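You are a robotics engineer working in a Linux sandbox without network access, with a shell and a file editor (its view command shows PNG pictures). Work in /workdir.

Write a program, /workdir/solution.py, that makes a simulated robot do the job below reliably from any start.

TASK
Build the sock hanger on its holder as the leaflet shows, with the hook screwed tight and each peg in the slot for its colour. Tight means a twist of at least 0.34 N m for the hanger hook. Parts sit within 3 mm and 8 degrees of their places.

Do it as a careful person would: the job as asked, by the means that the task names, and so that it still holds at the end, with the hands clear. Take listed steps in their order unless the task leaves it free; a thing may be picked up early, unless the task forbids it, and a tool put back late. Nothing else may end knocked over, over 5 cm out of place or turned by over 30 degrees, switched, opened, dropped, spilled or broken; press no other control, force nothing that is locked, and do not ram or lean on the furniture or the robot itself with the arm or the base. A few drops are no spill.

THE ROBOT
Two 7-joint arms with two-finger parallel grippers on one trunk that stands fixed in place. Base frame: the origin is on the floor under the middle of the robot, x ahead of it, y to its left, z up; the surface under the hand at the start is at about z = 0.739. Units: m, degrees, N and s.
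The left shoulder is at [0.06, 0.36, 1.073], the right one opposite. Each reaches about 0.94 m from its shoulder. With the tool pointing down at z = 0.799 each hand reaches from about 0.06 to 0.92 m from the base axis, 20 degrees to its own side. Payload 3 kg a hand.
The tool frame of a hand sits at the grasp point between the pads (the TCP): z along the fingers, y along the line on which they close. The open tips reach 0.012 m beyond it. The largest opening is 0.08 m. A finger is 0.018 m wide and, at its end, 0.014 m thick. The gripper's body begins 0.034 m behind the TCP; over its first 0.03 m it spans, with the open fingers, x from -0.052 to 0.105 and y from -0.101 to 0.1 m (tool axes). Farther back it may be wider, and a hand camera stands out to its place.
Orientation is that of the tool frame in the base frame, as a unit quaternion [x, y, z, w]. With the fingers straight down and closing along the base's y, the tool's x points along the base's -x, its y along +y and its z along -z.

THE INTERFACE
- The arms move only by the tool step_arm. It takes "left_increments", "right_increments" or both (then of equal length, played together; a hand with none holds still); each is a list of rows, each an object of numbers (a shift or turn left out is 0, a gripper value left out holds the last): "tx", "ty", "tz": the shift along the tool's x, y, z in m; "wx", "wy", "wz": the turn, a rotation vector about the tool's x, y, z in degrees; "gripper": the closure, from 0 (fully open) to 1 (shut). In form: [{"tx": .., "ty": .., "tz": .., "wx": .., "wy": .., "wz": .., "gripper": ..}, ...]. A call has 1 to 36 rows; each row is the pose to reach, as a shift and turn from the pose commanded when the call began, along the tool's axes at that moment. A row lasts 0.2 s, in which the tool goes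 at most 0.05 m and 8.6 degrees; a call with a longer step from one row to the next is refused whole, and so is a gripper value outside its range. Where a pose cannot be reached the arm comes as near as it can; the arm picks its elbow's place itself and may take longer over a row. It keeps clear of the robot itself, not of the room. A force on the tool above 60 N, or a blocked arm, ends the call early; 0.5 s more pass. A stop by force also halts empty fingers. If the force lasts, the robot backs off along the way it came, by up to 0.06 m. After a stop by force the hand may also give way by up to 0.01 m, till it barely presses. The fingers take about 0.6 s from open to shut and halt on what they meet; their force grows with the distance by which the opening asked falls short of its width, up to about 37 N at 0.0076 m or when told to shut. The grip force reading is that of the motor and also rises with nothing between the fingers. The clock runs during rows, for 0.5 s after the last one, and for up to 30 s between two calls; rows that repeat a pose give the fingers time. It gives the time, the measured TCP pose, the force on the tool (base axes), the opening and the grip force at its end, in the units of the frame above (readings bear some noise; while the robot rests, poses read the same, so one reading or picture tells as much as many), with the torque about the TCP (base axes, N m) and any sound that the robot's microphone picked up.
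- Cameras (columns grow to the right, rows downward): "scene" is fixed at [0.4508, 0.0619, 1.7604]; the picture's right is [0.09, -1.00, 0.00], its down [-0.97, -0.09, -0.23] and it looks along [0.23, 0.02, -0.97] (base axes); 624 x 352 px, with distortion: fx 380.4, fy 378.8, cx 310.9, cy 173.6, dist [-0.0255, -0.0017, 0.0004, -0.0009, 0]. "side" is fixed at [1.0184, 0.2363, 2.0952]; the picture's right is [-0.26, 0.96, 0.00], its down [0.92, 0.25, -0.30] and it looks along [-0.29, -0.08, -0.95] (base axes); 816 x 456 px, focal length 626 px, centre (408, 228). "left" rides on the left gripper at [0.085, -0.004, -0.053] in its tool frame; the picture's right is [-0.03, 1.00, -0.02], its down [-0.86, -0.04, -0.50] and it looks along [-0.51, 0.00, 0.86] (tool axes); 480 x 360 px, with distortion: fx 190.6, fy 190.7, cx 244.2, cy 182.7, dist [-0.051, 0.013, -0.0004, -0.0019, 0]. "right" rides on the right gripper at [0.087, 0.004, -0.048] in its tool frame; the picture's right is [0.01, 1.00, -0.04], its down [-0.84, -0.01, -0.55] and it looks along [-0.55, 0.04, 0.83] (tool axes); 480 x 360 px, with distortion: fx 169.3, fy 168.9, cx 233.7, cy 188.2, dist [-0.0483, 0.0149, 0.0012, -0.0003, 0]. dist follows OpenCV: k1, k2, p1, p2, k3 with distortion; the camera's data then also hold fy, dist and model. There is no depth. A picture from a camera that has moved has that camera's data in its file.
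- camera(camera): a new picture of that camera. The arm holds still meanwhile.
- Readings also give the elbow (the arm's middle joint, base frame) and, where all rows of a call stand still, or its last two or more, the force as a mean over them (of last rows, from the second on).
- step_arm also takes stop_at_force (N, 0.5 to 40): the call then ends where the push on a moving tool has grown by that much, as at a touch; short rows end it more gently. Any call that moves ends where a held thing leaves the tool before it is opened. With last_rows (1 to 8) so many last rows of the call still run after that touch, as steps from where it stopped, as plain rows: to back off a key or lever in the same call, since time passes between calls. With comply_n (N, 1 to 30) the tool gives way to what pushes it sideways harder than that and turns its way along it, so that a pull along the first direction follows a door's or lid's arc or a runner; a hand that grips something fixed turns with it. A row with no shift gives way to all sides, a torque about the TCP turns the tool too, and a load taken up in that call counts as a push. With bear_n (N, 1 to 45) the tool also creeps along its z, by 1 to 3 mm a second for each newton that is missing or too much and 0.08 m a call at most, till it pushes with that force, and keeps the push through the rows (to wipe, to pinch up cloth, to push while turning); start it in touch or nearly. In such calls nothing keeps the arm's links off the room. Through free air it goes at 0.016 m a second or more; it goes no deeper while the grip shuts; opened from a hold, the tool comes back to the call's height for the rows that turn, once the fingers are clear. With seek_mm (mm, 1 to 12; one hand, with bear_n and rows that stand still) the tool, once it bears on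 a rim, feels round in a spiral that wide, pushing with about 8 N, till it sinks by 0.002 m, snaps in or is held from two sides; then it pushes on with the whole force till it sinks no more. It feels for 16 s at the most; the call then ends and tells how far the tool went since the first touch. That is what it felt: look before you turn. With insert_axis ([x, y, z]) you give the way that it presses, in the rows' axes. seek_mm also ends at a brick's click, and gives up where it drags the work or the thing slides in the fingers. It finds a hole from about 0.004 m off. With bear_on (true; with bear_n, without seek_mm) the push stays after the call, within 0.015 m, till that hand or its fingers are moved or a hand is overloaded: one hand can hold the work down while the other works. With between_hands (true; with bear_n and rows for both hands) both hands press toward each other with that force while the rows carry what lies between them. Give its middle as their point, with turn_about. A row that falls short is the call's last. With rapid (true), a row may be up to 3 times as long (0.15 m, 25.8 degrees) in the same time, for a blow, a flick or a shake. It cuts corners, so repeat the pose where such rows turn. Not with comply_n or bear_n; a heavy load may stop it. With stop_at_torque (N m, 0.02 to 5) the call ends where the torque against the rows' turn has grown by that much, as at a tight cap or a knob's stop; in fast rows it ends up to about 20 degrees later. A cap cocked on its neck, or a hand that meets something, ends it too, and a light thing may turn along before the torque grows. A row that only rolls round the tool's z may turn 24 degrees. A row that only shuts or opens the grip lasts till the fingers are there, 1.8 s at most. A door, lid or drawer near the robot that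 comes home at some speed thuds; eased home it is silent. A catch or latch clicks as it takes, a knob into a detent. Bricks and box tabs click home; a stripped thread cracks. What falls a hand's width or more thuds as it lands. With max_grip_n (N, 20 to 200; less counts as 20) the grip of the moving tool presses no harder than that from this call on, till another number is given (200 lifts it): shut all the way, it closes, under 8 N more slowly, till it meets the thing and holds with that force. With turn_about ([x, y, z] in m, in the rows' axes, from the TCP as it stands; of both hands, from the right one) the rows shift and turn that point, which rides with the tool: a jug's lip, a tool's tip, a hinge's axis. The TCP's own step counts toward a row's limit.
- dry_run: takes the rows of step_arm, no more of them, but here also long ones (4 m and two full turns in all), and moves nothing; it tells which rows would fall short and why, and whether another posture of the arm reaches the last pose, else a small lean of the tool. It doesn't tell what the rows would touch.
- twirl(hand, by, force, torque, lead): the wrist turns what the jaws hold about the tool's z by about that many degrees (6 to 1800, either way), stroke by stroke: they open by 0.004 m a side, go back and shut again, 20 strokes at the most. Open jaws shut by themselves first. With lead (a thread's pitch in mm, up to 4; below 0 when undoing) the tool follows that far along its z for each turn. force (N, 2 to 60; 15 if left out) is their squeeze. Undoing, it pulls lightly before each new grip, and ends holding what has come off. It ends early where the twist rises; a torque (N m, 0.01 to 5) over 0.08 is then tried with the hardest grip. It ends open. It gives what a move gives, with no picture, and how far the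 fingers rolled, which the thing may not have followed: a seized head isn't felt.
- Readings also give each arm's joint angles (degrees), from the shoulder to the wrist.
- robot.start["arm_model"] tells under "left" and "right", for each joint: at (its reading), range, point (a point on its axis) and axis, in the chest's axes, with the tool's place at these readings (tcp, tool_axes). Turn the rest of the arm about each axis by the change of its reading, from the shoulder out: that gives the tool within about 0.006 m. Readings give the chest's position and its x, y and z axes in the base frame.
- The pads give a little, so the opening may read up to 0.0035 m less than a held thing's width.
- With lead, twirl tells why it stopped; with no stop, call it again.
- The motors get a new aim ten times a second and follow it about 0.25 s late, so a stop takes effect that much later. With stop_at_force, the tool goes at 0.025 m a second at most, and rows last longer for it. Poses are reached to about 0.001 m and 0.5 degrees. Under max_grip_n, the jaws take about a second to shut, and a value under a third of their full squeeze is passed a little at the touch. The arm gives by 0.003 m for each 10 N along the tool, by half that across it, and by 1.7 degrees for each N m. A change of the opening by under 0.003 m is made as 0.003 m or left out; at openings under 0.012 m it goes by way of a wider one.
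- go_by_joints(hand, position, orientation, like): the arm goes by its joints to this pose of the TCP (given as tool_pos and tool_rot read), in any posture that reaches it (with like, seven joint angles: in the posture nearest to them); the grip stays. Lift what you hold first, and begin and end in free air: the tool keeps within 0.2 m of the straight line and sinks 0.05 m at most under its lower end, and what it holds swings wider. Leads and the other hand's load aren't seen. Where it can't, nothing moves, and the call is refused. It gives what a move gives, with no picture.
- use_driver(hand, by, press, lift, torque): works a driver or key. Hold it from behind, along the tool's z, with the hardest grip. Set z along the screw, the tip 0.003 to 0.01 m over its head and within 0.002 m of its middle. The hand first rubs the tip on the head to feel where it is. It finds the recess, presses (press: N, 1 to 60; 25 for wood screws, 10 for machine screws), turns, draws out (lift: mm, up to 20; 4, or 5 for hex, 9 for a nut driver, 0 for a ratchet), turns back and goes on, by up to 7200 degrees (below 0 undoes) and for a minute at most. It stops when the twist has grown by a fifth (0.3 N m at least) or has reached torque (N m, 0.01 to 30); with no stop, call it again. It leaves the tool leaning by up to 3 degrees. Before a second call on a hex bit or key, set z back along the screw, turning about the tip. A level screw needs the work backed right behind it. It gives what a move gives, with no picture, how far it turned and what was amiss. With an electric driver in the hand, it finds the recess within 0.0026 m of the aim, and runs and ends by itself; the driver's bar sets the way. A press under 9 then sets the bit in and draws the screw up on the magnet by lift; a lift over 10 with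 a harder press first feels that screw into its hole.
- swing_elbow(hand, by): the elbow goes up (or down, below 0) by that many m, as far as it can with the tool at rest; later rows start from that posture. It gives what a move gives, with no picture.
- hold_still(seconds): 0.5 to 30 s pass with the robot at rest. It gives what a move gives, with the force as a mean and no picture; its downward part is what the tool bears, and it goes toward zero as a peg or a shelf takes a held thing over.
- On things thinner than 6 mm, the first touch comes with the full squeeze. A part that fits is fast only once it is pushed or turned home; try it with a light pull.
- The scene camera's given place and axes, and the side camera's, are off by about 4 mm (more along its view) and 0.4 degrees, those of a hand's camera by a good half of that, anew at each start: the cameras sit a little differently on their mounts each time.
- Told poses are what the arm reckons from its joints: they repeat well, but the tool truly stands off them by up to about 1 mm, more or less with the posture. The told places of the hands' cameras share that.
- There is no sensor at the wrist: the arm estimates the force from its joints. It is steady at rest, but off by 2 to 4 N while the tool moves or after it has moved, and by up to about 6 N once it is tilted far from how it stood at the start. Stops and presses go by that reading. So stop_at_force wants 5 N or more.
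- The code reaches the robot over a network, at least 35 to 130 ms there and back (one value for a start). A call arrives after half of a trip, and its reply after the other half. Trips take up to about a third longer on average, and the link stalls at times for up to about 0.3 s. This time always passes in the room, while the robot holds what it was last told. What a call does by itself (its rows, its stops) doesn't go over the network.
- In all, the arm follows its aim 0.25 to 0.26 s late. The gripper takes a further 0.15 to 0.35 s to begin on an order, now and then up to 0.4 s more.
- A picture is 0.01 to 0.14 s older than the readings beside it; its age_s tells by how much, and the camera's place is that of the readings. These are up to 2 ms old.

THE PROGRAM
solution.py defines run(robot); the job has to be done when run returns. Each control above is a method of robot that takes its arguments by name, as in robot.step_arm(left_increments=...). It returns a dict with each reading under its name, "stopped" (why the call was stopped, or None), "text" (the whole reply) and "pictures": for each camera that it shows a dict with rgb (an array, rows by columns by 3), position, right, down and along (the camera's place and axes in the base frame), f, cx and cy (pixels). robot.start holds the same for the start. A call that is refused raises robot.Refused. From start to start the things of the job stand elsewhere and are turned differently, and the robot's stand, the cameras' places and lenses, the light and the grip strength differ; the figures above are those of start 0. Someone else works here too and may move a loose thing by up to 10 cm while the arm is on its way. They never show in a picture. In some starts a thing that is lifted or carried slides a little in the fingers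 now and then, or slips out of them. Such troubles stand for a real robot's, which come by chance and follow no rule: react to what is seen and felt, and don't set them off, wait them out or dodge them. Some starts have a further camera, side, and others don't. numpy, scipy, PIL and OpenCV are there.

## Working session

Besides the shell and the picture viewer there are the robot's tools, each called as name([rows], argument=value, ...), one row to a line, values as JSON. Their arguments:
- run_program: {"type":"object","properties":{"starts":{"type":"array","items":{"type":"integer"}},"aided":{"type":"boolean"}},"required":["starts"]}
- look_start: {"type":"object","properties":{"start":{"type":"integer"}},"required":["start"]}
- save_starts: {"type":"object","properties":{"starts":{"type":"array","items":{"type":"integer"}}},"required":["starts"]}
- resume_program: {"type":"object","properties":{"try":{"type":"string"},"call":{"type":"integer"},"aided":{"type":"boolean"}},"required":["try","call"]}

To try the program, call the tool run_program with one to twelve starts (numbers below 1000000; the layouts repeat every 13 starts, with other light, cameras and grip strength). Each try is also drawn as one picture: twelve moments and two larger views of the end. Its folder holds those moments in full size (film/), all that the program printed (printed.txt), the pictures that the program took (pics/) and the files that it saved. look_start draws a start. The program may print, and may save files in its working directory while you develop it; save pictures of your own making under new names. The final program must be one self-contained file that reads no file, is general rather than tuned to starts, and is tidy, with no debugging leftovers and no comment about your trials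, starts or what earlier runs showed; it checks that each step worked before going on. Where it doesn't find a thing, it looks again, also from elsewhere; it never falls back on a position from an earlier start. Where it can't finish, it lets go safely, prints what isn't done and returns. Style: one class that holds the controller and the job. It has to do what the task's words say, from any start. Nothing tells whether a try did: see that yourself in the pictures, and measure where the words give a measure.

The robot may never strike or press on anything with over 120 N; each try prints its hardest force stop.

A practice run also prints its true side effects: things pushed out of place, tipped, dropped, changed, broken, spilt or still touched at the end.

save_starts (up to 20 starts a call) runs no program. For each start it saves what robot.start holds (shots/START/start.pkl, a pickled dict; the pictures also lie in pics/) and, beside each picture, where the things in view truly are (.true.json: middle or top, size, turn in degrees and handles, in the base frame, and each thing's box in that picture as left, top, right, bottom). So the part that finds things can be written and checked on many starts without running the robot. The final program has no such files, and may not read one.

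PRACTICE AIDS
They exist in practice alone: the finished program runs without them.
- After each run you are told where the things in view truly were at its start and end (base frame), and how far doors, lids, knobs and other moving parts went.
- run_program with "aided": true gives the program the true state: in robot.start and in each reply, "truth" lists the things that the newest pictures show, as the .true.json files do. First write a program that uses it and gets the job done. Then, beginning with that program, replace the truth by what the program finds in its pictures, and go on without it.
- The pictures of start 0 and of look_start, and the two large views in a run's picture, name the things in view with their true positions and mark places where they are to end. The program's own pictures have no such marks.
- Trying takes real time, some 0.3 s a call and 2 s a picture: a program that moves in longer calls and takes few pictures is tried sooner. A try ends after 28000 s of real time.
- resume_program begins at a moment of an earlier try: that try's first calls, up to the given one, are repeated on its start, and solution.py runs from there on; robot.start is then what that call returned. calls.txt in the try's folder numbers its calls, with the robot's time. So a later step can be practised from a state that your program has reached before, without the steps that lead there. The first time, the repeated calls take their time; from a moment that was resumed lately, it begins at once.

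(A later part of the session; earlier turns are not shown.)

```bash
cd /workdir; cat src/p5*.py
```

```text
# ----------------------------------------------------------------- reach and clearance

def posture(hand, tools):
    """Roughly how an arm with its elbow up stands for each of the tool poses."""
    axes, shoulder = tools[..., :3, :3], SHOULDER * (1, SIDES[hand], 1)
    flange = tools[..., :3, 3] - WRIST_BACK * axes[..., 2]
    home = unit((shoulder - flange) * (1, 1, 0))
    offset = unit(np.einsum("...i,...ij->...j", home, axes) * (1, 1, 0))
    wrist = flange + WRIST_OFFSET * np.einsum("...ij,...j->...i", axes, offset)
    stretch = np.linalg.norm(shoulder - wrist, axis=-1)
    corner = np.arccos(np.clip((FOREARM ** 2 + stretch ** 2 - UPPER_ARM ** 2) / (2 * FOREARM * stretch), -1, 1))
    rise = np.arcsin((shoulder - wrist)[..., 2] / stretch)
    slope = np.arctan2(-axes[..., 2, 2], -(home * axes[..., 2]).sum(-1))
    roll = SIDES[hand] * np.degrees(np.arctan2(offset[..., 1], offset[..., 0]))
    return Record(shoulder=shoulder, wrist=wrist, stretch=stretch, roll=wrapped(roll - ROLL_MIDDLE),
                  bend=np.degrees(slope - corner - rise) - 12,
                  sideways=np.degrees(np.arcsin(np.abs(np.cross(home, axes[..., 2])[..., 2]).clip(0, 1))))


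def strain(hand, tools):
    """How awkward tool poses are for an arm; infinite where it can't take them."""
    arm = posture(hand, tools)
    lean = np.degrees(np.arccos(-tools[..., 2, 2].clip(-1, 1)))
    roll_left = ROLL_RANGE - np.abs(arm.roll) - 0.4 * arm.sideways
    cost = lean / 15 + 4 * ramp(arm.stretch, 0.685, 0.717) + ramp(roll_left, 90, 0) + 2 * ramp(arm.bend, 5, -30)
    return np.where((arm.stretch < 0.717) & (roll_left > 8) & (arm.bend > -30), cost, np.inf)


def route(hand, start, end, step=0.04, turn_step=8.0):
    """Tool poses from start to end along a line, turning the way round that the wrist can."""
    lean = angle_between(start[:3, 2], end[:3, 2])
    axis = unit(np.cross(Z, end[:3, 2] @ start[:3, :3]))
    twist = heading((inverse(start @ turn(axis, lean)) @ end)[:3, 0])
    expected = SIDES[hand] * (posture(hand, start).roll - posture(hand, end).roll)
    twist = expected + wrapped(twist - expected)
    way = end[:3, 3] - start[:3, 3]
    count = int(max(np.linalg.norm(way) / step, np.hypot(lean, twist) / turn_step)) + 1
    return [shift(t * way) @ start @ turn(axis, t * lean) @ turn(Z, t * twist)
            for t in np.arange(1, count + 1) / count]


def rows_for(origin, poses):
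    """The rows for step_arm; their rotation vectors run on beyond half a turn."""
    rows, last = [], np.zeros(3)
    for pose in poses:
        step = inverse(origin) @ pose
        vector = rotation_of(step)
        last = min((vector, vector - 360 * unit(vector)), key=lambda v: np.linalg.norm(v - last))
        rows.append(dict(zip(("tx", "ty", "tz", "wx", "wy", "wz"), np.r_[step[:3, 3], last].tolist())))
    return rows


def surface_points(boxes, spacing):
    points = []
    for low, high in boxes:
        steps = [np.linspace(a, b, int((b - a) / spacing) + 2) for a, b in zip(low, high)]
        grid = np.array(list(product(*steps)))
        points.append(grid[((grid == low) | (grid == high)).any(1)])
    return np.vstack(points)


@lru_cache(maxsize=None)
def hand_points():
    """Points on a shut hand in its tool frame, how they move as it opens, and the room to keep under them."""
    fingers = surface_points(finger_boxes(0.01 * MM), 7 * MM)
    body = np.vstack([surface_points(MM * np.array(HAND_FRONT), 10 * MM),
                      surface_points(MM * np.array(HAND_BACK), 25 * MM)])
    points, counts = np.vstack([fingers, body]), (len(fingers), len(body))
    return points, np.sign(points[:, 1]) * np.repeat((0.5, 0), counts), MM * np.repeat((0.5, 5), counts)


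@lru_cache(maxsize=None)
def part_points(kind):
    shape = model(kind)
    return np.vstack([shape.corners, shape.points[::3]])


def cells_of(points):
    return (points[..., :2] - AREA[0]) / MM


def relief(parts, table, scale):
    """Height maps of the table with the parts on it, which are widened by each of the margins."""
    heights = np.full(np.int32(cells_of(AREA[1])), table, np.float32)
    pieces = [piece for part in parts for piece in np.split(
        apply(part.pose, scale * model(part.kind).corners), model(part.kind).piece_ends)]
    for piece in sorted(pieces, key=lambda piece: piece[:, 2].max()):
        hull = cv2.convexHull(np.int32(16 * cells_of(piece)[:, ::-1]))
        cv2.fillConvexPoly(heights, hull, piece[:, 2].max(), shift=4)
    maps = []
    for more in np.diff([0, *MARGIN_COSTS]):
        heights = cv2.dilate(heights, cv2.getStructuringElement(cv2.MORPH_ELLIPSE, (2 * int(more) + 1,) * 2))
        maps.append(heights)
    return np.array(maps)


def depth_in(heights, points):
    """How far points lie under a height map, or under each of several."""
    cells = np.int32(cells_of(points) + 0.5).clip(0, np.array(heights.shape[-2:]) - 1)
    return heights[..., cells[..., 0], cells[..., 1]] - points[..., 2]


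def placed(poses, points):
    return points @ poses[:, :3, :3].transpose(0, 2, 1) + poses[:, None, :3, 3]


def hand_depth(tools, openings, heights, spacing=1):
    """How far the hand reaches under a height map at each tool pose."""
    points, spread, room = (values[::spacing] for values in hand_points())
    points = placed(tools, points) + spread[:, None] * np.reshape(openings, (-1, 1, 1)) * tools[:, None, :3, 1]
    return (depth_in(heights, points) + room).max(-1)


def lift_needed(hand, tools, openings, heights):
    """How far each tool pose has to go up for hand and forearm to clear a height map."""
    arm = posture(hand, tools)
    disc = 0.035 * np.array(list(product(range(-2, 3), range(-2, 3), [-2])))
    forearm = [(arm.wrist + back * unit(arm.shoulder - arm.wrist))[:, None] + disc for back in (0.0, 0.13)]
    return np.maximum(hand_depth(tools, openings, heights), depth_in(heights, np.hstack(forearm)).max(-1))


def pose_costs(hand, tools, openings, maps):
    """The strain of tool poses plus a price for little room; infinite where they can't be taken."""
    costs, openings = np.full(len(tools), np.inf), np.broadcast_to(openings, len(tools))
    level = (np.abs(tools[:, 2, 1]) < 0.38) & (tools[:, 2, 2] < -0.2)
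    costs[level] = np.maximum(strain(hand, tools[level]), strain(hand, shift(0.08 * Z) @ tools[level]))
    possible = np.flatnonzero(np.isfinite(costs))
    for first in range(0, len(possible), 40):
        some = possible[first:first + 40]
        touching = lift_needed(hand, tools[some], openings[some], maps) > 0
        costs[some] += np.where(touching.T, list(MARGIN_COSTS.values()), 0).max(1)
    return costs + 10 * np.abs(tools[:, 2, 1])


def way_free(part, scale, roofs, walls, centre):
    """The shift, away from the centre if it can be, that brings a part out from under other things, or None."""
    points = apply(part.pose, scale * part_points(part.kind)) + DRAG_HEIGHT * Z
    outward = heading(points.mean(0) - centre)
    for length, angle in sorted(product(range(0, 150, 10), range(-120, 121, 15)), key=lambda way: way[0] + abs(way[1]) / 2):
        way = length * MM * turn(Z, outward + angle)[:3, 0]
        if depth_in(roofs, points + way).max() < 0:
            blocked = [np.sum(depth_in(walls, points + share * way) > 0) for share in np.linspace(0, 1, 20)]
            if max(blocked) == blocked[0]:
                return way + 4 * MM * unit(way)
    return None


# -------------------------------------------------------------------------------- grips

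def faces_of(kind):
    """The sides from which a part can be taken, in mm.

    Each has a frame (z outward, y along the closing line), its height in that frame, the part's width,
    the slack of the open fingers, the places along x and the depths for the pads, and the tool's pitches.
    """
    s, wide = SIZE, range(-60, 61, 15)
    if kind == "hub":
        half = (s.hub_top - s.hub_bottom) / 2
        return [(turn(Z, yaw) @ shift((s.hub_top - half) * Z) @ turn(Y, side), s.hub / 2 if side % 180 else half,
                 s.hub, 16, (0,) if side % 180 else (0, -14, 14), (14, 8), wide)
                for yaw, side in product(range(0, 360, 90), repeat=2) if yaw < 180]
    if kind == "arm":
        across = s.arm_top - s.arm_bottom, s.arm_width
        return [(shift((s.arm_top - across[0] / 2) * Z - 20 * X) @ turn(X, 90 * side), across[side % 2] / 2,
                 across[1 - side % 2], (15, 34)[side % 2], (-15, 20, 55) if side else range(-15, 76, 15), (13, 7.5),
                 wide if side else range(-60, 61, 10)) for side in range(4)]
    if kind == "hook":
        ring = shift(s.ring_at * Z)
        return ([(ring @ turn(Y, angle), s.ring, s.wire, 19, (0,), (13,), (-30, 0, 30)) for angle in range(-105, 121, 15)]
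                + [(ring @ turn(Z, yaw) @ turn(Y, 90), s.wire / 2, 2 * s.ring + s.wire, 16, (0,), (13, 10, 8),
                    range(-40, 41, 5)) for yaw in (90, 270)])
    heads = [shift(s.head_height / 2 * Z) @ turn(Z, yaw) for yaw in range(0, 360, 15)]
    return ([(head, s.head_height / 2, s.head - 1, 9, (0,), (9.3,), range(-40, 41, 10)) for head in heads[:12]]
            + [(head @ turn(Y, 90), s.head / 2, s.head - 1, 12, (0,), (16.5,), range(-60, 61, 5)) for head in heads])


def grip_set(poses, widths, openings, prices):
    return Record(poses=np.array(poses), widths=np.array(widths), openings=np.array(openings), prices=np.array(prices))


@lru_cache(maxsize=None)
def firm_grips(kind, scale):
    """The grips in which a part lies flat between the pads: tool poses in its frame, widths, openings and prices."""
    options, points = [], scale * part_points(kind)
    for frame, top, width, slack, places, depths, pitches in faces_of(kind):
        boxes = np.vstack([finger_boxes(MM * (scale * width + 3)), grown(MM * np.array(HAND_FRONT + HAND_BACK), 3 * MM)])
        for x, depth, yaw, pitch in product(places, depths, (0, 180), pitches):
            grip = scaled(frame, scale * MM) @ dipped(pointing_down(MM * (scale * (x * X + top * Z) - depth * Z), yaw, pitch))
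            local = apply(inverse(grip), points)[:, None]
            if not ((local > boxes[:, 0]) & (local < boxes[:, 1])).all(-1).any():
                options.append((grip, scale * MM * width, MM * (scale * width + slack), abs(x) / 20 + (depth < depths[0])))
    return grip_set(*zip(*options))


def rough_grips(part, scale, heights, count=300000):
    """Grips that only get some of a part between the pads, enough to bring it to a free spot; no width is known.

    They are drawn at random and sifted, with ever more points of the hand, for those that clear the part and a height map.
    """
    random, spine = np.random.default_rng(0), apply(part.pose, scale * MM * np.array(SPINE[part.kind]))
    openings = MM * random.uniform(20, 78, count)
    on_pads = MM * random.uniform((-4, -12, 0), (4, 12, 8), (count, 3))
    turns = Rotation.from_euler("ZYX", random.uniform((0, 115, -21), (360, 245, 21), (count, 3)), degrees=True)
    tools = np.tile(np.eye(4), (count, 1, 1))
    tools[:, :3, :3], tools[:, :3, 3] = turns.as_matrix(), random.choice(spine, count) - turns.apply(on_pads)
    skews = tools[:, :3, 1] @ unit(spine[-1] - spine[0])
    levers = np.linalg.norm(tools[:, :3, 3] - part.pose[:3, 3], axis=1)
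    prices = 20 * (openings + levers + skews ** 4) + np.abs(on_pads) @ (100, 200, 200)
    costs = prices + np.min([strain(hand, tools) for hand in HANDS], 0)
    kept = np.argsort(costs)[:np.isfinite(costs).sum()]
    heights = np.maximum(heights, relief([part], 0, scale)[1])
    for spacing in (131, 43, 13, 3):
        kept = kept[:3000 * spacing]
        kept = kept[hand_depth(tools[kept], openings[kept], heights, spacing) < 0]
    return grip_set(inverse(part.pose) @ tools[kept], np.nan * kept, openings[kept], prices[kept])


def dipped(tool):
    """The pose in which the lowest corner of the pads is as high as the given tool point."""
    return shift(MM * (np.abs(tool[2, :3]) @ (9, 20, 12)) * Z) @ tool


def ways_in(kind):
    """The poses, in the frame of its place, in which a part may be let go; a peg may stand proud at first."""
    count = 12 if kind == "hook" else SYMMETRY[kind]
    heights = (0, 9 * MM, 14 * MM, PUSH_FIT_LENGTH) if kind == "peg" else (0,)
    return [shift(height * Z) @ turn(Z, 360 * n / count) for height in heights for n in range(count)]


def free_spots(part, maps, ground, centre, scale):
    """Poses on free spots of the table round the centre in which a part can be put down on its way."""
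    room = cv2.distanceTransform(ground & (maps[0] < centre[2] + MM), cv2.DIST_L2, 3)
    spots = level_grid(centre[2], 0.01).reshape(-1, 3)
    merits = depth_in(room, spots * (1, 1, 0)).clip(0, 100) - 120 * np.linalg.norm(spots - centre, axis=1)
    poses, resting = [], ways_to_rest(part, scale)
    for hand in HANDS * 3:
        in_reach = np.linalg.norm((spots - SHOULDER * (1, SIDES[hand], 1))[:, :2], axis=1) < 0.73
        best = spots[np.where(in_reach, merits, -np.inf).argmax()]
        poses += [shift(best) @ turn(Z, yaw) @ pose for yaw, pose in product(range(0, 360, 30), resting)]
        merits[np.linalg.norm(spots - best, axis=1) < 0.1] = -np.inf
    points = placed(np.array(poses), scale * part_points(part.kind))
    room_to_topple = 10 + 0.35 * (points[..., 2] - centre[2]) / MM
    return np.array(poses)[(depth_in(room, points * (1, 1, 0)) > room_to_topple).all(1)]


def ways_to_rest(part, scale):
    """Poses over the origin in which to put a part down: about as it lies, upright, and on the way to upright."""
    poses = [scaled(pose, scale) for pose in rests(part.kind)]
    nearest = min((twin for pose in poses for twin in twins(part.kind, pose)), key=lambda pose: tilt_between(pose, part.pose))
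    if part.kind == "peg" or nearest[2, 2] > 0.999:
        return [nearest]
    return [nearest] + [pose for pose in poses if pose[2, 2] > 0.7 or part.kind != "hook" and abs(pose[2, 0]) > 0.999]


def ways_down(part, rest, scale):
    """The poses, in the frame of a resting pose, from which a part tips into it when let go."""
    corners, ups, ways = scale * model(part.kind).corners, [rest[2, :3]], []
    if 3 < tilt_between(rest, part.pose) < tilt_between(ways_to_rest(part, scale)[0], part.pose) + 1:
        ups.append(part.pose[2, :3])
    if part.kind == "hook" and rest[2, 2] > 0.999:
        ups += [apply(turn(Z, yaw) @ turn(Y, 30), Z) for yaw in range(0, 360, 90)]
    for up in ups:
        pivot = corners[np.argmin(corners @ up)]
        tilt = turn(unit(np.cross(up, ups[0])), angle_between(up, ups[0]))
        ways.append(shift(pivot + np.min((corners - pivot) @ ups[0]) * ups[0]) @ tilt @ shift(-pivot))
    return ways


def lowest_of(part, scale):
    return apply(part.pose, scale * model(part.kind).corners)[:, 2].min()


def holding_costs(poses, grips, maps):
    """Costs by pose of the part, hand and grip."""
    return np.reshape([[pose_costs(hand, pose @ grips.poses, grips.openings, maps) + grips.prices / 2 for hand in HANDS]
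                       for pose in poses], (len(poses), len(HANDS), len(grips.poses)))


def ending_costs(ends, grips, maps):
    """Holding costs for pairs of a place and a way in, plus a price for letting go short of the place."""
    costs = holding_costs([pose_of(place) @ way for place, way in ends], grips, maps)
    return costs + np.reshape([300 * np.linalg.norm(way[:3, 3]) for _, way in ends], (-1, 1, 1))


def fitting_costs(kind, ends, grips):
    """Pegs are best held from above and across their slot; the hook along its axis, for a long first stroke."""
    if kind != "hook":
        off_axis = np.linalg.norm(grips.poses[:, :2, 3], axis=1) > MM
        return (kind == "peg") * (3 * REGRIP_COST * off_axis + 1.5 * np.abs(grips.poses[:, 0, 1]))
    tools = np.reshape([pose_of(place) @ way for place, way in ends], (-1, 1, 4, 4)) @ grips.poses
    costs = np.stack([np.abs(SIDES[hand] * posture(hand, tools).roll - 90) / 40 for hand in HANDS], 1)
    return np.where((grips.poses[:, 2, 2] < -0.999) & (np.abs(grips.poses[:, 0, 3]) < MM), costs, np.inf)


def new_place(local, on=None, depth=0.0, part=None, **names):
    """Where a part goes: it sinks in by depth, at the pose local of the part that fills the place it is on."""
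    return Record(local=local, on=on, depth=depth, part=part, wants_push=False, **names)


def pose_of(place):
    if place.on is None:
        return place.local
    return (pose_of(place.on) if place.on.part is None else place.on.part.pose) @ place.local


def stand_in(seat):
    return new_part(seat.kind, pose_of(seat))


def onward_costs(goal_costs, stops, stop_costs):
    """For each stop, what the cheapest chain of moves from there to a goal costs."""
    first = {}
    taking = stop_costs[[first.setdefault(id(place), number) for number, (place, _) in enumerate(stops)]]
    onward = np.full(len(stops), np.inf)
    for _ in range(4):
        ends = np.vstack([goal_costs, stop_costs + onward[:, None, None]])
        onward = (taking + ends.min(0)).min((1, 2)) + REGRIP_COST
    return onward


def cheapest_move(part, grips, ends, costs, rival=Record(cost=np.inf)):
    """The move with the least of the costs by end, hand and grip, unless the rival is as cheap."""
    if costs.min(initial=np.inf) >= rival.cost:
        return rival
    end, hand, grip = np.unravel_index(costs.argmin(), costs.shape)
    return Record(cost=costs.min(), part=part, hand=HANDS[hand], grip=grips.poses[grip], width=grips.widths[grip],
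                  opening=grips.openings[grip], rough=np.isnan(grips.widths[grip]), place=ends[end][0], way=ends[end][1])
```

```bash
cd /workdir; cat dev/ln; echo; cat dev/st; echo; cat dev/drop.py; echo; cat dev/early.py; ls runs/033_start74 | head; cat dev/pp.py
```

```text
#!/bin/bash
# ln RUN FROM TO [WIDTH]
sed -n "$2,$3p" runs/$1/log.txt | sed 's/{"[a-z]* joints allow[^}]*}//; s/  */ /g; s/stop_at_force/saf/; s/ q \[[^]]*\]//; s/stopped in row \([0-9]*\) ([a-z]* hand): the force on the tool changed.*/r\1 force/' | grep -v "=travel True\|=look_at\|^ *plan \|^ *confirm \|=confirm True\|^ *aim \|^ *let_go\|^ *insert \|^ *shows_colour\|=shows_colour T\|=reach_for T\|carry_out\|^ *pick \|^ *next_move\|=pick T\|^ *reach_for\|^ *press \|^ *sits \|^ *deliver\|^ *lift_out" | cut -c1-${4:-170}

#!/usr/bin/env python
"""st RUN... : one line story per run"""
import sys,re
for run in sys.argv[1:]:
    out=[]; pic=0
    for n,l in enumerate(open('/workdir/runs/%s/log.txt'%run.split('/')[-1])):
        l=l.strip()
        if l.startswith('PIC'): pic=l.split()[1]
        m=re.match(r'=next_move move\[([\d.]+) (\w)\w+ (\w+)/(\w+)\(.*?t([\d.]+)\).*final=(.*?)\]',l)
        if m: out.append('%s%s%.0f%s%s'%(m[3][:2],m[2].upper(),float(m[1]),'t%.0f'%float(m[5]) if float(m[5])>3 else '','>' if m[6]=='station' else ''))
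        elif l.startswith('DROP'): out.append('DROP')
        elif 'left the tool' in l: out.append('SLIP')
        elif l.startswith('search'): out.append('S@%s'%pic)
        elif l.startswith('=search False'): out.append('LOST')
        elif re.match(r'=(pick|deliver|insert|sits|confirm|screw|square_up|travel) False',l): out.append('!%s:%d'%(l[1:4],n+1))
        elif re.match(r'(swing|push_home|feel_in|put_aside)',l): out.append(l[:4])
        elif 'Error' in l: out.append(l[:100])
    print(run[-8:],' '.join(out))


# forced drops
_play = HangerBuilder.play; _pick = HangerBuilder.lift_out
_D = Record(rng=None, left=None, done=set())
def lift_out(self, move):
    if _D.rng is None: _D.rng = np.random.default_rng(int(1e6 * self.table) + SEED)
    _D.left = None
    if id(move.part) not in _D.done and _D.rng.random() < DROP.get(move.part.kind, 0):
        _D.left = int(_D.rng.integers(2, 16))
    _D.done.add(id(move.part))
    _pick(self, move)
def play(self, hand, poses, opening=None, **options):
    if self.load and _D.left is not None and not options:
        if len(poses) < _D.left:
            _D.left = max(1, _D.left - len(poses) - 2)
        else:
            k = _D.left; _D.left = None; some = poses[:k + 3]; rows = rows_for(self.aims[hand], some)
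            g = float(np.clip(1 - (self.opening(hand) + 0.014) / 0.08, 0, 1))
            for r in rows[max(k - 2, 0):]: r["gripper"] = g
            self.reading = self.robot.step_arm(**{hand + "_increments": rows}); self.aims[hand] = some[-1]
            L("DROP", self.load.part.kind, self.load.part.colour)
            _play(self, hand, [self.aims[hand]], 0.0)
            return False
    return _play(self, hand, poses, opening, **options)
HangerBuilder.play = play; HangerBuilder.lift_out = lift_out


_adv = HangerBuilder.advance
def advance(self, step):
    if step[0].kind == STOP_AT: raise RuntimeError("early")
    _adv(self, step)
HangerBuilder.advance = advance
_print = print
def print(*a, **k):
    _print(*([x[:70] for x in a] if not k else a), **k)
calls.txt
film
film.png
log.txt
pics
printed.txt
solution.py
v000.pkl
v001.pkl
v002.pkl
"""pp.py RUN zoom N... : the program's own pictures (negative: last so many)"""
from lib import *
run=sys.argv[1]; z=float(sys.argv[2]); fs=sorted(glob.glob('/workdir/runs/%s/pics/*.png'%run),key=lambda f:int(f.split('/')[-1].split('_')[0]))
ns=[int(a) for a in sys.argv[3:]]
fs=fs[ns[0]:(ns[1] if len(ns)>1 else None)] if ns[0]<0 else [f for f in fs if int(f.split('/')[-1].split('_')[0]) in ns]
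if os.path.exists('/workdir/tmp/a.png'): os.remove('/workdir/tmp/a.png')
sheet([label(cv2.resize(cv2.imread(f)[::-1,::-1,::-1],None,fx=z,fy=z,interpolation=cv2.INTER_AREA if z<1 else cv2.INTER_CUBIC),f.split('/')[-1][:-4]) for f in fs],width=1500)
```

```bash
cd /workdir; dev/ln 033_start74 1040 1400 200 | tail -70
```

```text
 travel right (651.0 -142.0 895.2|y180.0 t180.0) 0.08
 #394 r 12r g80 [ 651.1 -142.5 895.2] F [0.1, -1.4, 2.2] Tz 0.01 w80.0/0 t900 
 PIC 100 right
 look_at [ 0.646 -0.142 0.8066] 0.16 110
 travel right (644.3 -137.3 895.2|y-70.0 t180.0) 0.08
 #396 r 14r g80 [ 644.4 -137.7 895.3] F [-0.1, -0.3, 1.1] Tz -0.23 w80.0/0 t904 
 PIC 101 right
 take_note arm/white(642.7 -147.2 791.2|y-140.8 t6.2) view101
 =search True cpu10.9
 inspect
 look_at [ 0.7016 -0.099 0.8106] 0.22 0 -10
 travel right (701.4 -99.0 953.3|y180.0 t170.0) 0.08
 #398 r 14r g80 [701.4 -99.2 953. ] F [0.1, 0.0, 0.3] Tz -0.09 w80.0/0 t918 
 PIC 102 right
 refit holder 0.80 n148 /3 d [ 0.3 0.6 -0. ] [ 0. -0. -0.] (701.9 -98.4 730.6|y39.3 t0.0) 
 refit hub 0.85 n69 /3 d [-0.3 0.3 -0. ] [-0. -0. -0.6] (702.4 -98.4 780.4|y39.3 t0.0) TRUE d[-0.4 -0.6 -0.3] y39.0 t0
 refit arm 0.83 n150 /8 d [ 0.1 -0.1 -0. ] [-0. 0. -0.1] (764.5 -48.5 797.2|y38.8 t0.0) TRUE d[ 0.5 0.5 -0.2] y39.0 t0
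 refit arm 0.90 n154 /8 d [ 0.4 0.6 -0. ] [-0. -0. 0.1] (652.0 -36.9 797.2|y129.3 t0.0) TRUE d[-0. -0.1 -0.2] y129.0 t0
 refit arm 0.87 n159 /8 d [ 0.4 0.6 -0. ] [ 0. 0. -0.] (752.8 -159.9 797.2|y-51.0 t0.0) TRUE d[ 0.2 -0.1 -0.2] y-51.0 t0
=advance None cpu13.4
advance [4]
 =next_move move[6.4 right arm/white(642.7 -147.2 791.2|y-140.8 t6.2) grip(-19.5 0.0 21.0|y-0.0 t180.0) end(640.5 -148.9 797.2|y-140.7 t0.0) final=arm 3] 
 travel right (655.9 -136.3 874.2|y-140.8 t173.8) 0.08
 #400 r 6r g80 [ 655.7 -135.8 874.3] F [1.0, -0.3, 1.7] Tz -0.1 w80.0/0 t921 
 PIC 103 right
 refit arm 0.93 n156 /14 d [-0.3 -0.2 -0. ] [ 0.2 0.5 -0. ] (642.4 -147.4 791.1|y-140.9 t5.9) TRUE d[-1.5 -0.9 12.9] y-141.0 t174
 #402 r 1r g36 [ 655.5 -136. 874.2] F [1.1, 0.0, 1.2] Tz -0.01 w35.6/0 t924 
 #403 r 2r [ 656. -136.4 853.8] F [-0.1, -0.7, 1.6] Tz -0.01 w35.6/0 t924 
 #404 r 8r {'saf': 9} [ 656. -136.6 814.2] F [-0.1, -0.2, 1.8] Tz 0.14 w35.6/0 t927 
 #405 r 1r g0 [ 656.4 -136.8 813.7] F [-0.7, -0.3, 2.0] Tz -0.02 w20.0/44 t928 
 #406 r 3r {'saf': 6} [ 655.8 -136.6 824.1] F [-0.7, -0.3, -1.0] Tz -0.21 w20.0/44 t929 
 #407 r 5r {'saf': 10} [ 637.5 -151.7 823.8] F [1.4, 0.3, 0.8] Tz -0.07 w20.0/44 t931 
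 #408 r 3r [ 636.9 -152. 849. ] F [0.1, -0.8, -0.9] Tz 0.11 w20.0/44 t932 
 travel right (655.6 -136.6 838.2|y-140.7 t180.0)
 #409 r 1r [ 655.5 -137.7 838.8] F [-0.1, -1.3, 0.5] Tz -0.02 w20.0/44 t933 
 PIC 104 right
 held arm 0.76 n114 /1 d [0.1 1. 0.1] [ 0. -0. -0.1] (640.5 -149.1 817.8|y-140.9 t0.2) TRUE d[-0.5 0.1 13.1] y-141.0 t179
 refit hub 1.00 n5 /3 d [0. 0. 0.] [ 0. -0. -0.] (702.4 -98.4 780.4|y39.3 t0.0) TRUE d[-0.4 -0.6 -0.3] y39.0 t0
 #411 r 2r [ 655.5 -137.1 837.4] F [0.6, -1.0, 1.5] Tz -0.07 w20.0/44 t934 
 =aim (655.5 -137.5 818.1|y-140.7 t179.9) 
 work_in right (655.5 -137.5 818.1|y-140.7 t179.9)
 #412 r 4r {'saf': 7} [ 655.3 -137.3 822.9] F [0.3, -0.6, 2.2] Tz 0.09 w20.0/44 t935 
 #413 r 6r {'saf': 7} [ 655.8 -136.9 817. ] F [-0.5, -0.5, 2.9] Tz 0.18 w20.0/44 t937 STOP r6 force
 bear_down right (655.5 -137.5 818.1|y-140.7 t179.9) 0
 =bear_down False 
 =press True 
 =work_in True 
 =insert True 
 =deliver True 
 #414 r 1r g36 [ 655.5 -137.5 816.7] F [0.2, -0.5, 1.7] Tz 0.1 w36.0/0 t938 
 #415 r 4r [ 655.5 -138.1 861.3] F [0.1, -0.6, 0.3] Tz -0.09 w36.0/0 t940 
 PIC 105 right
 height_in_place arm/white(640.9 -148.2 795.9|y-140.8 t0.5) arm 3 view105
 refit hub 0.92 n65 /3 d [ 0.4 -0.2 0. ] [-0. 0. -0.5] (702.7 -98.5 780.4|y38.7 t0.0) TRUE d[-0.7 -0.5 -0.3] y39.0 t0
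 refit arm 0.62 n107 /1 d [-0.2 -0.7 -1.1] [-0.2 0.2 -0.4] (640.7 -148.9 794.8|y-141.2 t0.3) TRUE d[-1.7 -1. 9.2] y-141.0 t174
 =height_in_place -0.002351 
 =sits True 
 inspect
 look_at [ 0.7019 -0.0984 0.8106] 0.22 0 -10
 travel right (701.7 -98.4 953.3|y180.0 t170.0) 0.08
 #417 r 8r g80 [700.9 -98.5 952.6] F [-0.9, 1.0, 0.5] Tz -0.06 w79.8/0 t942 
 PIC 106 right
 refit holder 0.79 n140 /3 d [0.4 0.2 0. ] [-0. -0. 0.] (702.3 -98.2 730.6|y39.3 t0.0) 
 refit hub 0.83 n68 /3 d [ 0.2 0.4 -0. ] [0. 0. 1.2] (702.9 -98.1 780.4|y39.9 t0.0) TRUE d[-0.9 -0.9 -0.3] y39.0 t0
 refit arm 0.83 n146 /8 d [ 0.7 0.3 -0. ] [-0. 0. 0.1] (765.2 -48.2 797.2|y39.0 t0.0) TRUE d[-0.2 0.2 -0.2] y39.0 t0
 refit arm 0.90 n154 /8 d [0.4 0.3 0. ] [-0. 0. 0.] (652.5 -36.6 797.2|y129.4 t0.0) TRUE d[-0.5 -0.4 -0.2] y129.0 t0
 refit arm 0.76 n131 /8 d [-1.1 0.6 -0. ] [-0. 0. -1.4] (639.6 -148.4 797.2|y-142.6 t0.0) TRUE d[-0.6 -1.6 6.8] y-141.0 t174
 refit arm 0.90 n162 /8 d [ 0.7 0. -0. ] [0. 0. 0.] (753.5 -159.9 797.2|y-50.9 t0.0) TRUE d[-0.5 -0.1 -0.2] y-51.0 t0
=advance None cpu2.9
#419 r 15r [ 551.6 -659.9 1060.8] F [-0.5, -0.1, 1.2] Tz 0.07 w79.8/0 t947 
```

```bash
cd /workdir; dev/ln 033_start74 820 1040 200 | grep -v "^ #\|^ travel\|look_at" | head -120
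```

```text
 DROP arm white
 =deliver False 
 search arm/white(771.8 178.9 756.2|y-43.5 t0.3)
 PIC 80 left
 PIC 81 left
 PIC 82 left
 PIC 83 left
 PIC 84 left
 take_note arm/white(768.5 175.1 730.9|y-39.6 t0.0) view84
 =search True cpu12.8
 inspect
 PIC 85 left
 refit holder 0.88 n271 /3 d [-0.1 -0.4 0. ] [ 0. -0. 0.] (701.6 -99.0 730.6|y39.3 t0.0) 
 refit hub 0.94 n144 /3 d [ 0.1 -0.7 0. ] [0. 0. 0.5] (702.4 -98.9 780.4|y39.6 t0.0) TRUE d[-0.4 -0.1 -0.3] y39.0 t0
 refit arm 0.96 n216 /8 d [-0. -1.3 -0. ] [-0. -0. -0.1] (651.6 -37.5 797.2|y129.3 t0.0) TRUE d[ 0.4 0.5 -0.2] y129.0 t0
 refit arm 0.91 n178 /8 d [ 0.2 -0.4 -0. ] [0. 0. 0.1] (752.4 -160.5 797.2|y-50.9 t0.0) TRUE d[ 0.6 0.5 -0.2] y-51.0 t0
=advance None cpu17.0
advance [4]
 =next_move move[6.1 left arm/white(768.5 175.1 730.9|y-39.6 t0.0) grip(-34.2 0.0 26.5|y180.0 t180.0) end(764.0 -47.9 797.2|y39.6 t0.0) final=arm 1] cpu3.0
 PIC 86 left
 refit arm 0.96 n174 /14 d [ 0.5 -0.5 0. ] [-0. -0. 0.] (769.1 174.6 730.9|y-39.6 t0.0) TRUE d[-0.1 0.4 0.1] y-40.0 t0
 PIC 87 left
 held arm 0.95 n106 /1 d [-0.3 0.1 -1.4] [-0.2 0.3 -0.1] (762.9 -48.0 815.8|y39.5 t0.3) TRUE d[ 0.1 -0. 0.2] y39.0 t0
 refit hub 0.63 n68 /3 d [-0.2 0.3 -0. ] [-0. 0. -0.4] (702.2 -98.6 780.4|y39.2 t0.0) TRUE d[-0.2 -0.4 -0.3] y39.0 t0
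 =aim (737.9 -70.0 824.9|y-140.6 t179.6) 
 work_in left (737.9 -70.0 824.9|y-140.6 t179.6)
 bear_down left (737.9 -70.0 824.9|y-140.6 t179.6) 0
 =bear_down False 
 =press True 
 =work_in True 
 =insert True 
 =deliver True 
 PIC 88 left
 height_in_place arm/white(764.7 -48.4 795.5|y39.0 t0.1) arm 1 view88
 refit hub 0.86 n85 /3 d [0.1 0. 0. ] [0. 0. 0.1] (702.3 -98.6 780.4|y39.3 t0.0) TRUE d[-0.3 -0.4 -0.3] y39.0 t0
 refit arm 0.97 n147 /1 d [-0.3 -0. 1.1] [ 0.1 -0. -0.1] (764.4 -48.4 796.6|y38.9 t0.1) TRUE d[0.6 0.4 0.4] y39.0 t0
 =height_in_place -0.0005274 
 =sits True 
=advance None cpu3.8
advance [4]
 =next_move move[30.1 right arm/white(612.8 -147.4 741.1|y41.1 t90.0) grip(0.0 -9.3 17.6|y180.0 t90.0) end(705.6 -470.0 740.9|y90.0 t90.0) final=station] cpu3.2
 PIC 89 right
 refit arm 0.63 n127 /1 d [ 0.2 0.5 -0.3] [0.6 1.6 0. ] (613.0 -146.8 740.8|y41.1 t88.5) TRUE d[-8.7 9.5 -0.1] y41.0 t90
 =aim (688.1 -470.0 750.2|y-90.0 t180.0) 
 bear_down right (688.1 -470.0 750.2|y-90.0 t180.0) 0
 =bear_down False 
 =press True 
 =insert True 
 =deliver True 
=advance None cpu3.4
advance [4]
 =next_move move[22.4 right arm/white(705.6 -470.0 740.9|y90.0 t90.0) grip(-34.2 -12.1 17.6|y-45.0 t90.0) end(757.8 -536.5 799.4|y-120.0 t90.0) final=station] cpu3.0
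 PIC 90 right
 refit arm 0.83 n150 /1 d [-0.1 0. 0. ] [-0. 0. -0.2] (705.5 -470.0 740.9|y89.8 t90.0) TRUE d[-13.5 -0.1 0. ] y90.0 t90
 =aim (738.5 -545.6 833.6|y150.0 t135.0) 
 bear_down right (738.5 -545.6 833.6|y150.0 t135.0) 0
 =bear_down False 
 =press True 
 =insert True 
 =deliver True 
=advance None cpu3.2
advance [4]
 =next_move move[7.5 right arm/white(757.8 -536.5 799.4|y-120.0 t90.0) grip(-34.2 0.0 23.4|y-0.0 t160.0) end(640.5 -149.2 797.2|y-140.7 t0.0) final=arm 3] 
 PIC 91 right
 refit arm 0.86 n100 /1 d [-1.5 -0.5 -0.2] [-0.6 0.4 0.2] (756.3 -536.9 799.2|y-126.3 t89.3) TRUE d[ -6.8 -11.5 0.7] y-120.0 t90
```

```bash
cd /workdir; sed -n 215,452p src/p4*.py
```

```text
        part = None
        for _, place in sorted(seeds, key=lambda seed: -seed[0]):
            if sum(np.linalg.norm(place - other) < 0.03 for other in tried) > 1 or len(tried) > 20:
                continue
            chosen = best_views(views, place, known, scale)
            shown = [matches[id(view)] for view in chosen]
            there = [crop(match, project(view, place)[0] - 12, (25, 25)).max() > 0.5 for view, match in zip(chosen, shown)]
            if np.mean(there) > 0.6:
                part = identify(sorted(set(kinds)), chosen, shown, place, table, scale, known + found)
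                if part is not None:
                    break
                tried.append(place)
        if part is None:
            break
        part.colour = colour
        found.append(part)
        kinds.remove(part.kind)
    return found


def votes_for(points, views, matches):
    """How many pictures show the colour at each point; one that shows another colour counts twice against it."""
    votes = 0
    for view, match in zip(views, matches):
        pixels, shown = project(view, points)
        votes += shown * sample(np.minimum(match, 2 * match), pixels)
    return votes


def slender(votes, cell):
    """Votes on a grid, less those for a volume far thicker than an arm, which a pale floor gives."""
    return votes - 2 * ndimage.gaussian_filter(votes.clip(-2, 3), 0.024 / cell).clip(0)


def colour_spots(colour, views, near, ground, scale, known):
    """Places on or over the ground where several pictures show a colour that known things don't explain."""
    matches = [evidence(view, colour, near[2], scale, known) for view in views]
    for view, match in zip(views, matches):
        if colour == "white" and match.max() > 0:
            match[match > 0] *= depth_in(ground, on_level(view, np.argwhere(match > 0)[:, ::-1], near[2]) * (1, 1, 0))
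    grid = np.array([level_grid(near[2] + z * MM, 6 * MM) for z in range(6, 125, 7)])
    votes = votes_for(grid, views, matches)
    votes = slender(votes, 6 * MM) if colour == "white" else votes
    mass = ndimage.gaussian_filter((votes - 1).clip(0, 2), 2)
    promises, places = mass * (mass > 0.005) / (0.15 + np.linalg.norm(grid - near, axis=-1)), []
    while promises.any() and len(places) < 12:
        places.append(grid[np.unravel_index(promises.argmax(), promises.shape)])
        promises[np.linalg.norm((grid - places[-1]) * (1, 1, 0.5), axis=-1) < 0.07] = 0
    return places


def tumbled_guesses(kind, views, matches, place, table, scale):
    """Poses of any tilt near a place in which a part keeps within the colour in all pictures, by random climbs."""
    cell, random = 3 * MM, np.random.default_rng(len(views))
    corner = np.r_[place[:2] - 50 * cell, table - 2 * cell]
    grid = corner + cell * np.moveaxis(np.indices((101, 101, 64)), 0, -1)
    votes = votes_for(grid, views, matches)
    votes = slender(votes, cell) if kind == "arm" else votes
    votes = ndimage.gaussian_filter(np.where(grid[..., 2] < table, -2, votes.clip(-2)), 0.7)
    points = scale * inner_points(kind)

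    def scores_of(turns, middles):
        cells = np.int32((points @ turns.transpose(0, 2, 1) + middles[:, None] - corner) / cell + 0.5)
        return votes[tuple(cells.clip(0, np.array(votes.shape) - 1).T)].mean(0)

    chances = np.exp(2 * votes - (np.linalg.norm(grid - place, axis=-1) / 0.05) ** 2).ravel()
    middles = random.choice(grid.reshape(-1, 3), 3000, p=chances / chances.sum())
    turns = Rotation.from_quat(random.normal(size=(3000, 4))).as_matrix()
    scores = scores_of(turns, middles)
    for size in np.geomspace(1, 0.1, 70):
        new_turns = Rotation.from_rotvec(random.normal(0, 0.4 * size, middles.shape)).as_matrix() @ turns
        new_middles = middles + random.normal(0, 0.008 * size, middles.shape)
        new_scores = scores_of(new_turns, new_middles)
        better = new_scores > scores
        turns[better], middles[better], scores[better] = new_turns[better], new_middles[better], new_scores[better]
        best = np.argsort(-scores)[:int(0.97 * len(scores))]
        turns, middles, scores = turns[best], middles[best], scores[best]
    poses = [shift(middle) @ turn(rotation_of(axes)) @ shift(-scale * model(kind).middle) for axes, middle in zip(turns, middles)]
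    return unlike_poses(kind, poses, 20, 30)


def find_tumbled(part, views, place, table, scale, known):
    """The pose of a part that lies near a place in whatever way and on whatever thing, or None."""
    def best_of(poses):
        return best_match([new_part(part.kind, pose) for pose in poses], views, matches, table, scale, known, tumbled=True)

    matches = [evidence(view, part.colour, table, scale, known) for view in views]
    middle = scale * MM * np.mean(SPINE[part.kind], axis=0)
    axis, yaws = (X, (0, 180)) if part.kind == "arm" else (Z, (0,))
    resting = [pose for view, match in zip(views, matches) for pose in guesses(part.kind, view, match, place, table, scale, 3)]
    resting += [pose for rack in known if (rack.kind, part.kind) == ("rack", "peg")
                for pose in rack_places(rack.pose, scale) if np.linalg.norm(pose[:3, 3] - place) < 0.05]
    best = best_of(resting + tumbled_guesses(part.kind, views, matches, place, table, scale))
    best = best_of(best.pose @ shift(middle) @ turn(axis, roll) @ turn(Z, yaw) @ shift(-middle)
                   for roll, yaw in product(range(0, 360, 30), yaws))
    best = best_of(look_alikes(best))
    if best.share < 0.6 or best.cover < 0.35:
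        return None
    return levelled(best.pose) if is_upright(best) else best.pose


def holder_guesses(views):
    starts = [start for lift in (-0.008, 0, 0.008) for start in search_upright(
        [new_part("holder", np.eye(4))], views, TABLE_HEIGHT + lift, 1.0, 2)]
    return [pose for _, pose in sorted(starts, key=lambda start: -start[0])[:3]]


def fit_holder(poses, views):
    """The holder fitted from the best of some guessed poses, with the kit's scale and the cameras' mounts."""
    results = []
    for pose in poses:
        holder = new_part("holder", pose)
        mounts = {hand: np.eye(4) for hand in HANDS}
        copies = [Record(**{**vars(view), "mount": mounts[view.hand]}) for view in views]
        result = fit([holder], copies, 1.0, (10, 10, 10, 0, 0, 5), (7, 6, 5, 4, 3, 3, 2, 2, 2), calibrate=True)
        results.append(Record(holder=holder, mounts=mounts, **vars(result)))
    return max(results, key=lambda result: result.share)


def rack_places(rack_pose, scale):
    return [rack_pose @ shift(scale * MM * np.array([i * SIZE.rack_pitch, j * SIZE.rack_row, SIZE.rack_top]))
            for i, j in product((-1, 0, 1), (-0.5, 0.5))]


def find_racks(views, table, scale):
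    """Up to two racks, each followed by its six pegs."""
    def loaded(pose):
        rack = new_part("rack", pose)
        return [rack] + [new_part("peg", place, carrier=rack) for place in rack_places(pose, scale)]

    matches = []
    for _, pose in search_upright(loaded(np.eye(4)), views, table, scale, 5):
        chosen = best_views(views, apply(pose, 0.06 * Z), [], scale)
        for trial in (loaded(pose @ shift(n * scale * MM * SIZE.rack_pitch * X)) for n in (-1, 0, 1)):
            matches.append((fit(trial, chosen, scale, (5, 5, 0, 0, 0, 4), (6, 4, 3, 2, 2)).share, trial[0].pose))
    poses = [pose for share, pose in sorted(matches, key=lambda match: -match[0]) if share > 0.55]
    poses = poses[:1] + [pose for pose in poses if gap(pose, poses[0])[0] > 0.095][:1]
    return [part for pose in poses for part in loaded(pose)]


def measure_held(part, view, scale, others):
    """The pose in the tool of a part between the fingers; it may have slid or turned on the pads."""
    best = 0.45, part.pose
    for x, z, pitch in sorted(product((0, -6, 6), (0, -4, 5), (0, -10, 10, -20, 20)), key=np.linalg.norm):
        trial = new_part(part.kind, view.tool @ shift(MM * (x * X + z * Z)) @ turn(Y, pitch) @ inverse(view.tool) @ part.pose)
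        result = fit([trial], [view], scale, (1.5, 0.5, 1.5, 0.05, 3, 0.1), (6, 4, 3, 2, 2), others, view.tool)
        if result.share > best[0] + 0.05:
            best = result.share, trial.pose
        if best[0] > 0.7:
            break
    return inverse(view.tool) @ best[1]


def best_sheet(poses, views, matches, scale):
    """The pose of the leaflet in which it is most plainly white inside its outline and not outside: (score, pose)."""
    half = SIZE.sheet_width / 2
    across = np.linspace(12 - half, half - 12, 9)
    sides = list(product((-1, 1), (4, 8, 12)))
    inside = [(0, y, 10) for y in across] + [(0, side * (half - off), 7 * off) for side, off in sides]
    outside = [(0, y, -12) for y in across] + [(0, side * (half + off), 4 * off) for side, off in sides]
    points = placed(np.array(poses), scale * MM * np.array(inside + outside))
    total, count = 0, 0.5
    for view, match in zip(views, matches):
        pixels, shown = project(view, points)
        total, count = total + shown * sample(match, pixels), count + shown
    scores = (total / count) @ np.repeat((1, -1), len(inside)) / (2 * len(inside))
    return scores.max(), poses[scores.argmax()]


def find_leaflet(views, table, scale, known):
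    """The leaflet, found as a white sheet that stands on the table, or None. Its pose also holds its size."""
    lean = turn(Y, SIZE.sheet_lean)
    matches = [evidence(view, "white", table, scale, known) for view in views]
    _, pose = best_sheet([shift((x, y, table)) @ turned for turned in [turn(Z, yaw) @ lean for yaw in range(-18, 19, 3)]
                          for x in np.arange(0.76, 1.14, 0.01) for y in np.arange(-0.4, 0.5, 0.015)], views, matches, 1.0)
    changes = product((0, -5, 5), range(-60, 61, 4), (0, -1.5, 1.5, -3, 3), np.arange(0.86, 1.28, 0.015))
    score, pose = best_sheet([levelled(pose) @ shift(MM * (x * X + y * Y)) @ turn(Z, yaw) @ lean @ np.diag([size] * 3 + [1])
                              for x, y, yaw, size in changes], views, matches, scale)
    leaflet = new_part("leaflet", pose)
    fit([leaflet], views, scale, (20, 3, 0, 0, 0, 4), (6, 5, 4, 3, 2), known, levelled(pose))
    return leaflet if score > 0.3 else None


def table_top(parts, centre, scale):
    """A map of where the table surely is: between the things that stand on it, and to the sides of its centre."""
    points = [apply(part.pose, scale * model(part.kind).points) for part in parts] + [centre + TABLE_SIDES]
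    ground = np.zeros(np.int32(cells_of(AREA[1])), np.uint8)
    return cv2.fillConvexPoly(ground, cv2.convexHull(np.int32(cells_of(np.vstack(points))[:, ::-1])), 1)


def colour_at(views, point):
    """The white-balanced colour of a point, or None; of the views that show it, those with the least glare count."""
    patch = point + 2 * MM * np.array([X, Y, -X, -Y, 0 * X])
    samples = [np.median(sample(view.rgb, project(view, patch)[0]), axis=0) * view.balance
               for view in views if in_sight(view, patch, [], 1.0).all()]
    samples.sort(key=lambda rgb: np.ptp(tint_of(rgb)))
    return np.median(samples[len(samples) // 2:], axis=0) if samples else None


def tint_of(rgb):
    logs = np.log(np.asarray(rgb) + 4.0)
    return logs - logs.mean(-1, keepdims=True)


def nearest_colour(rgb):
    """The peg colour that a sample shows, or None if it is too pale."""
    strength, name = max((tint_of(rgb) @ unit(tint), name) for name, tint in PEG_TINTS.items())
    return name if strength > 0.15 else None


def share_out_colours(samples):
    """Names the colours of samples that hold equally many of each peg colour."""
    tints = tint_of(samples)
    names = list(PEG_TINTS) * (len(samples) // len(PEG_TINTS))
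    wanted = np.array([PEG_TINTS[name] for name in names])
    costs = np.linalg.norm((tints - tints.mean(0))[:, None] - (wanted - wanted.mean(0)), axis=-1) ** 2
    return [names[n] for n in linear_sum_assignment(costs)[1]]


def read_plan(view, leaflet):
    """The pegs' colours from the hub outward in the leaflet's view from above, or None."""
    sideways, upward = np.meshgrid(np.arange(-110, 111), np.arange(-55, 76))
    sheet = PLAN_VIEW + MM * np.stack([0 * upward, sideways, upward], -1)
    flat = np.float32(sample(view.rgb, project(view, apply(leaflet.pose, sheet))[0]))
    tints = tint_of(flat) - np.median(tint_of(flat[:, 70:150]), axis=(0, 1))
    teal = cv2.GaussianBlur(tints[..., 1] - tints[..., 0], (0, 0), 6) * (np.abs(sideways) < 45) * (np.abs(upward) < 20)
    hub = np.array(np.unravel_index(teal.argmax(), teal.shape)[::-1])
    diagonals = unit(list(product((-1, 1), repeat=2)))
    radii = (SIZE.hub_hole_at - SIZE.tenon_at + SIZE.slot_first + SIZE.slot_pitch * np.arange(3))[:, None, None]
    tints, readings = cv2.GaussianBlur(np.float32(tints), (0, 0), 1.5), []
    for size, order in product(np.arange(0.34, 0.45, 0.005), permutations(PEG_TINTS)):
        dots = sample(tints, hub + size * radii * diagonals).mean(1)
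        wanted = np.array([PEG_TINTS[name] for name in order])
        readings.append((np.sum(dots * unit(wanted - wanted.mean(0))), order))
    score, order = max(readings)
    return order if teal.max() > 0.2 and score > 0.2 else None
```

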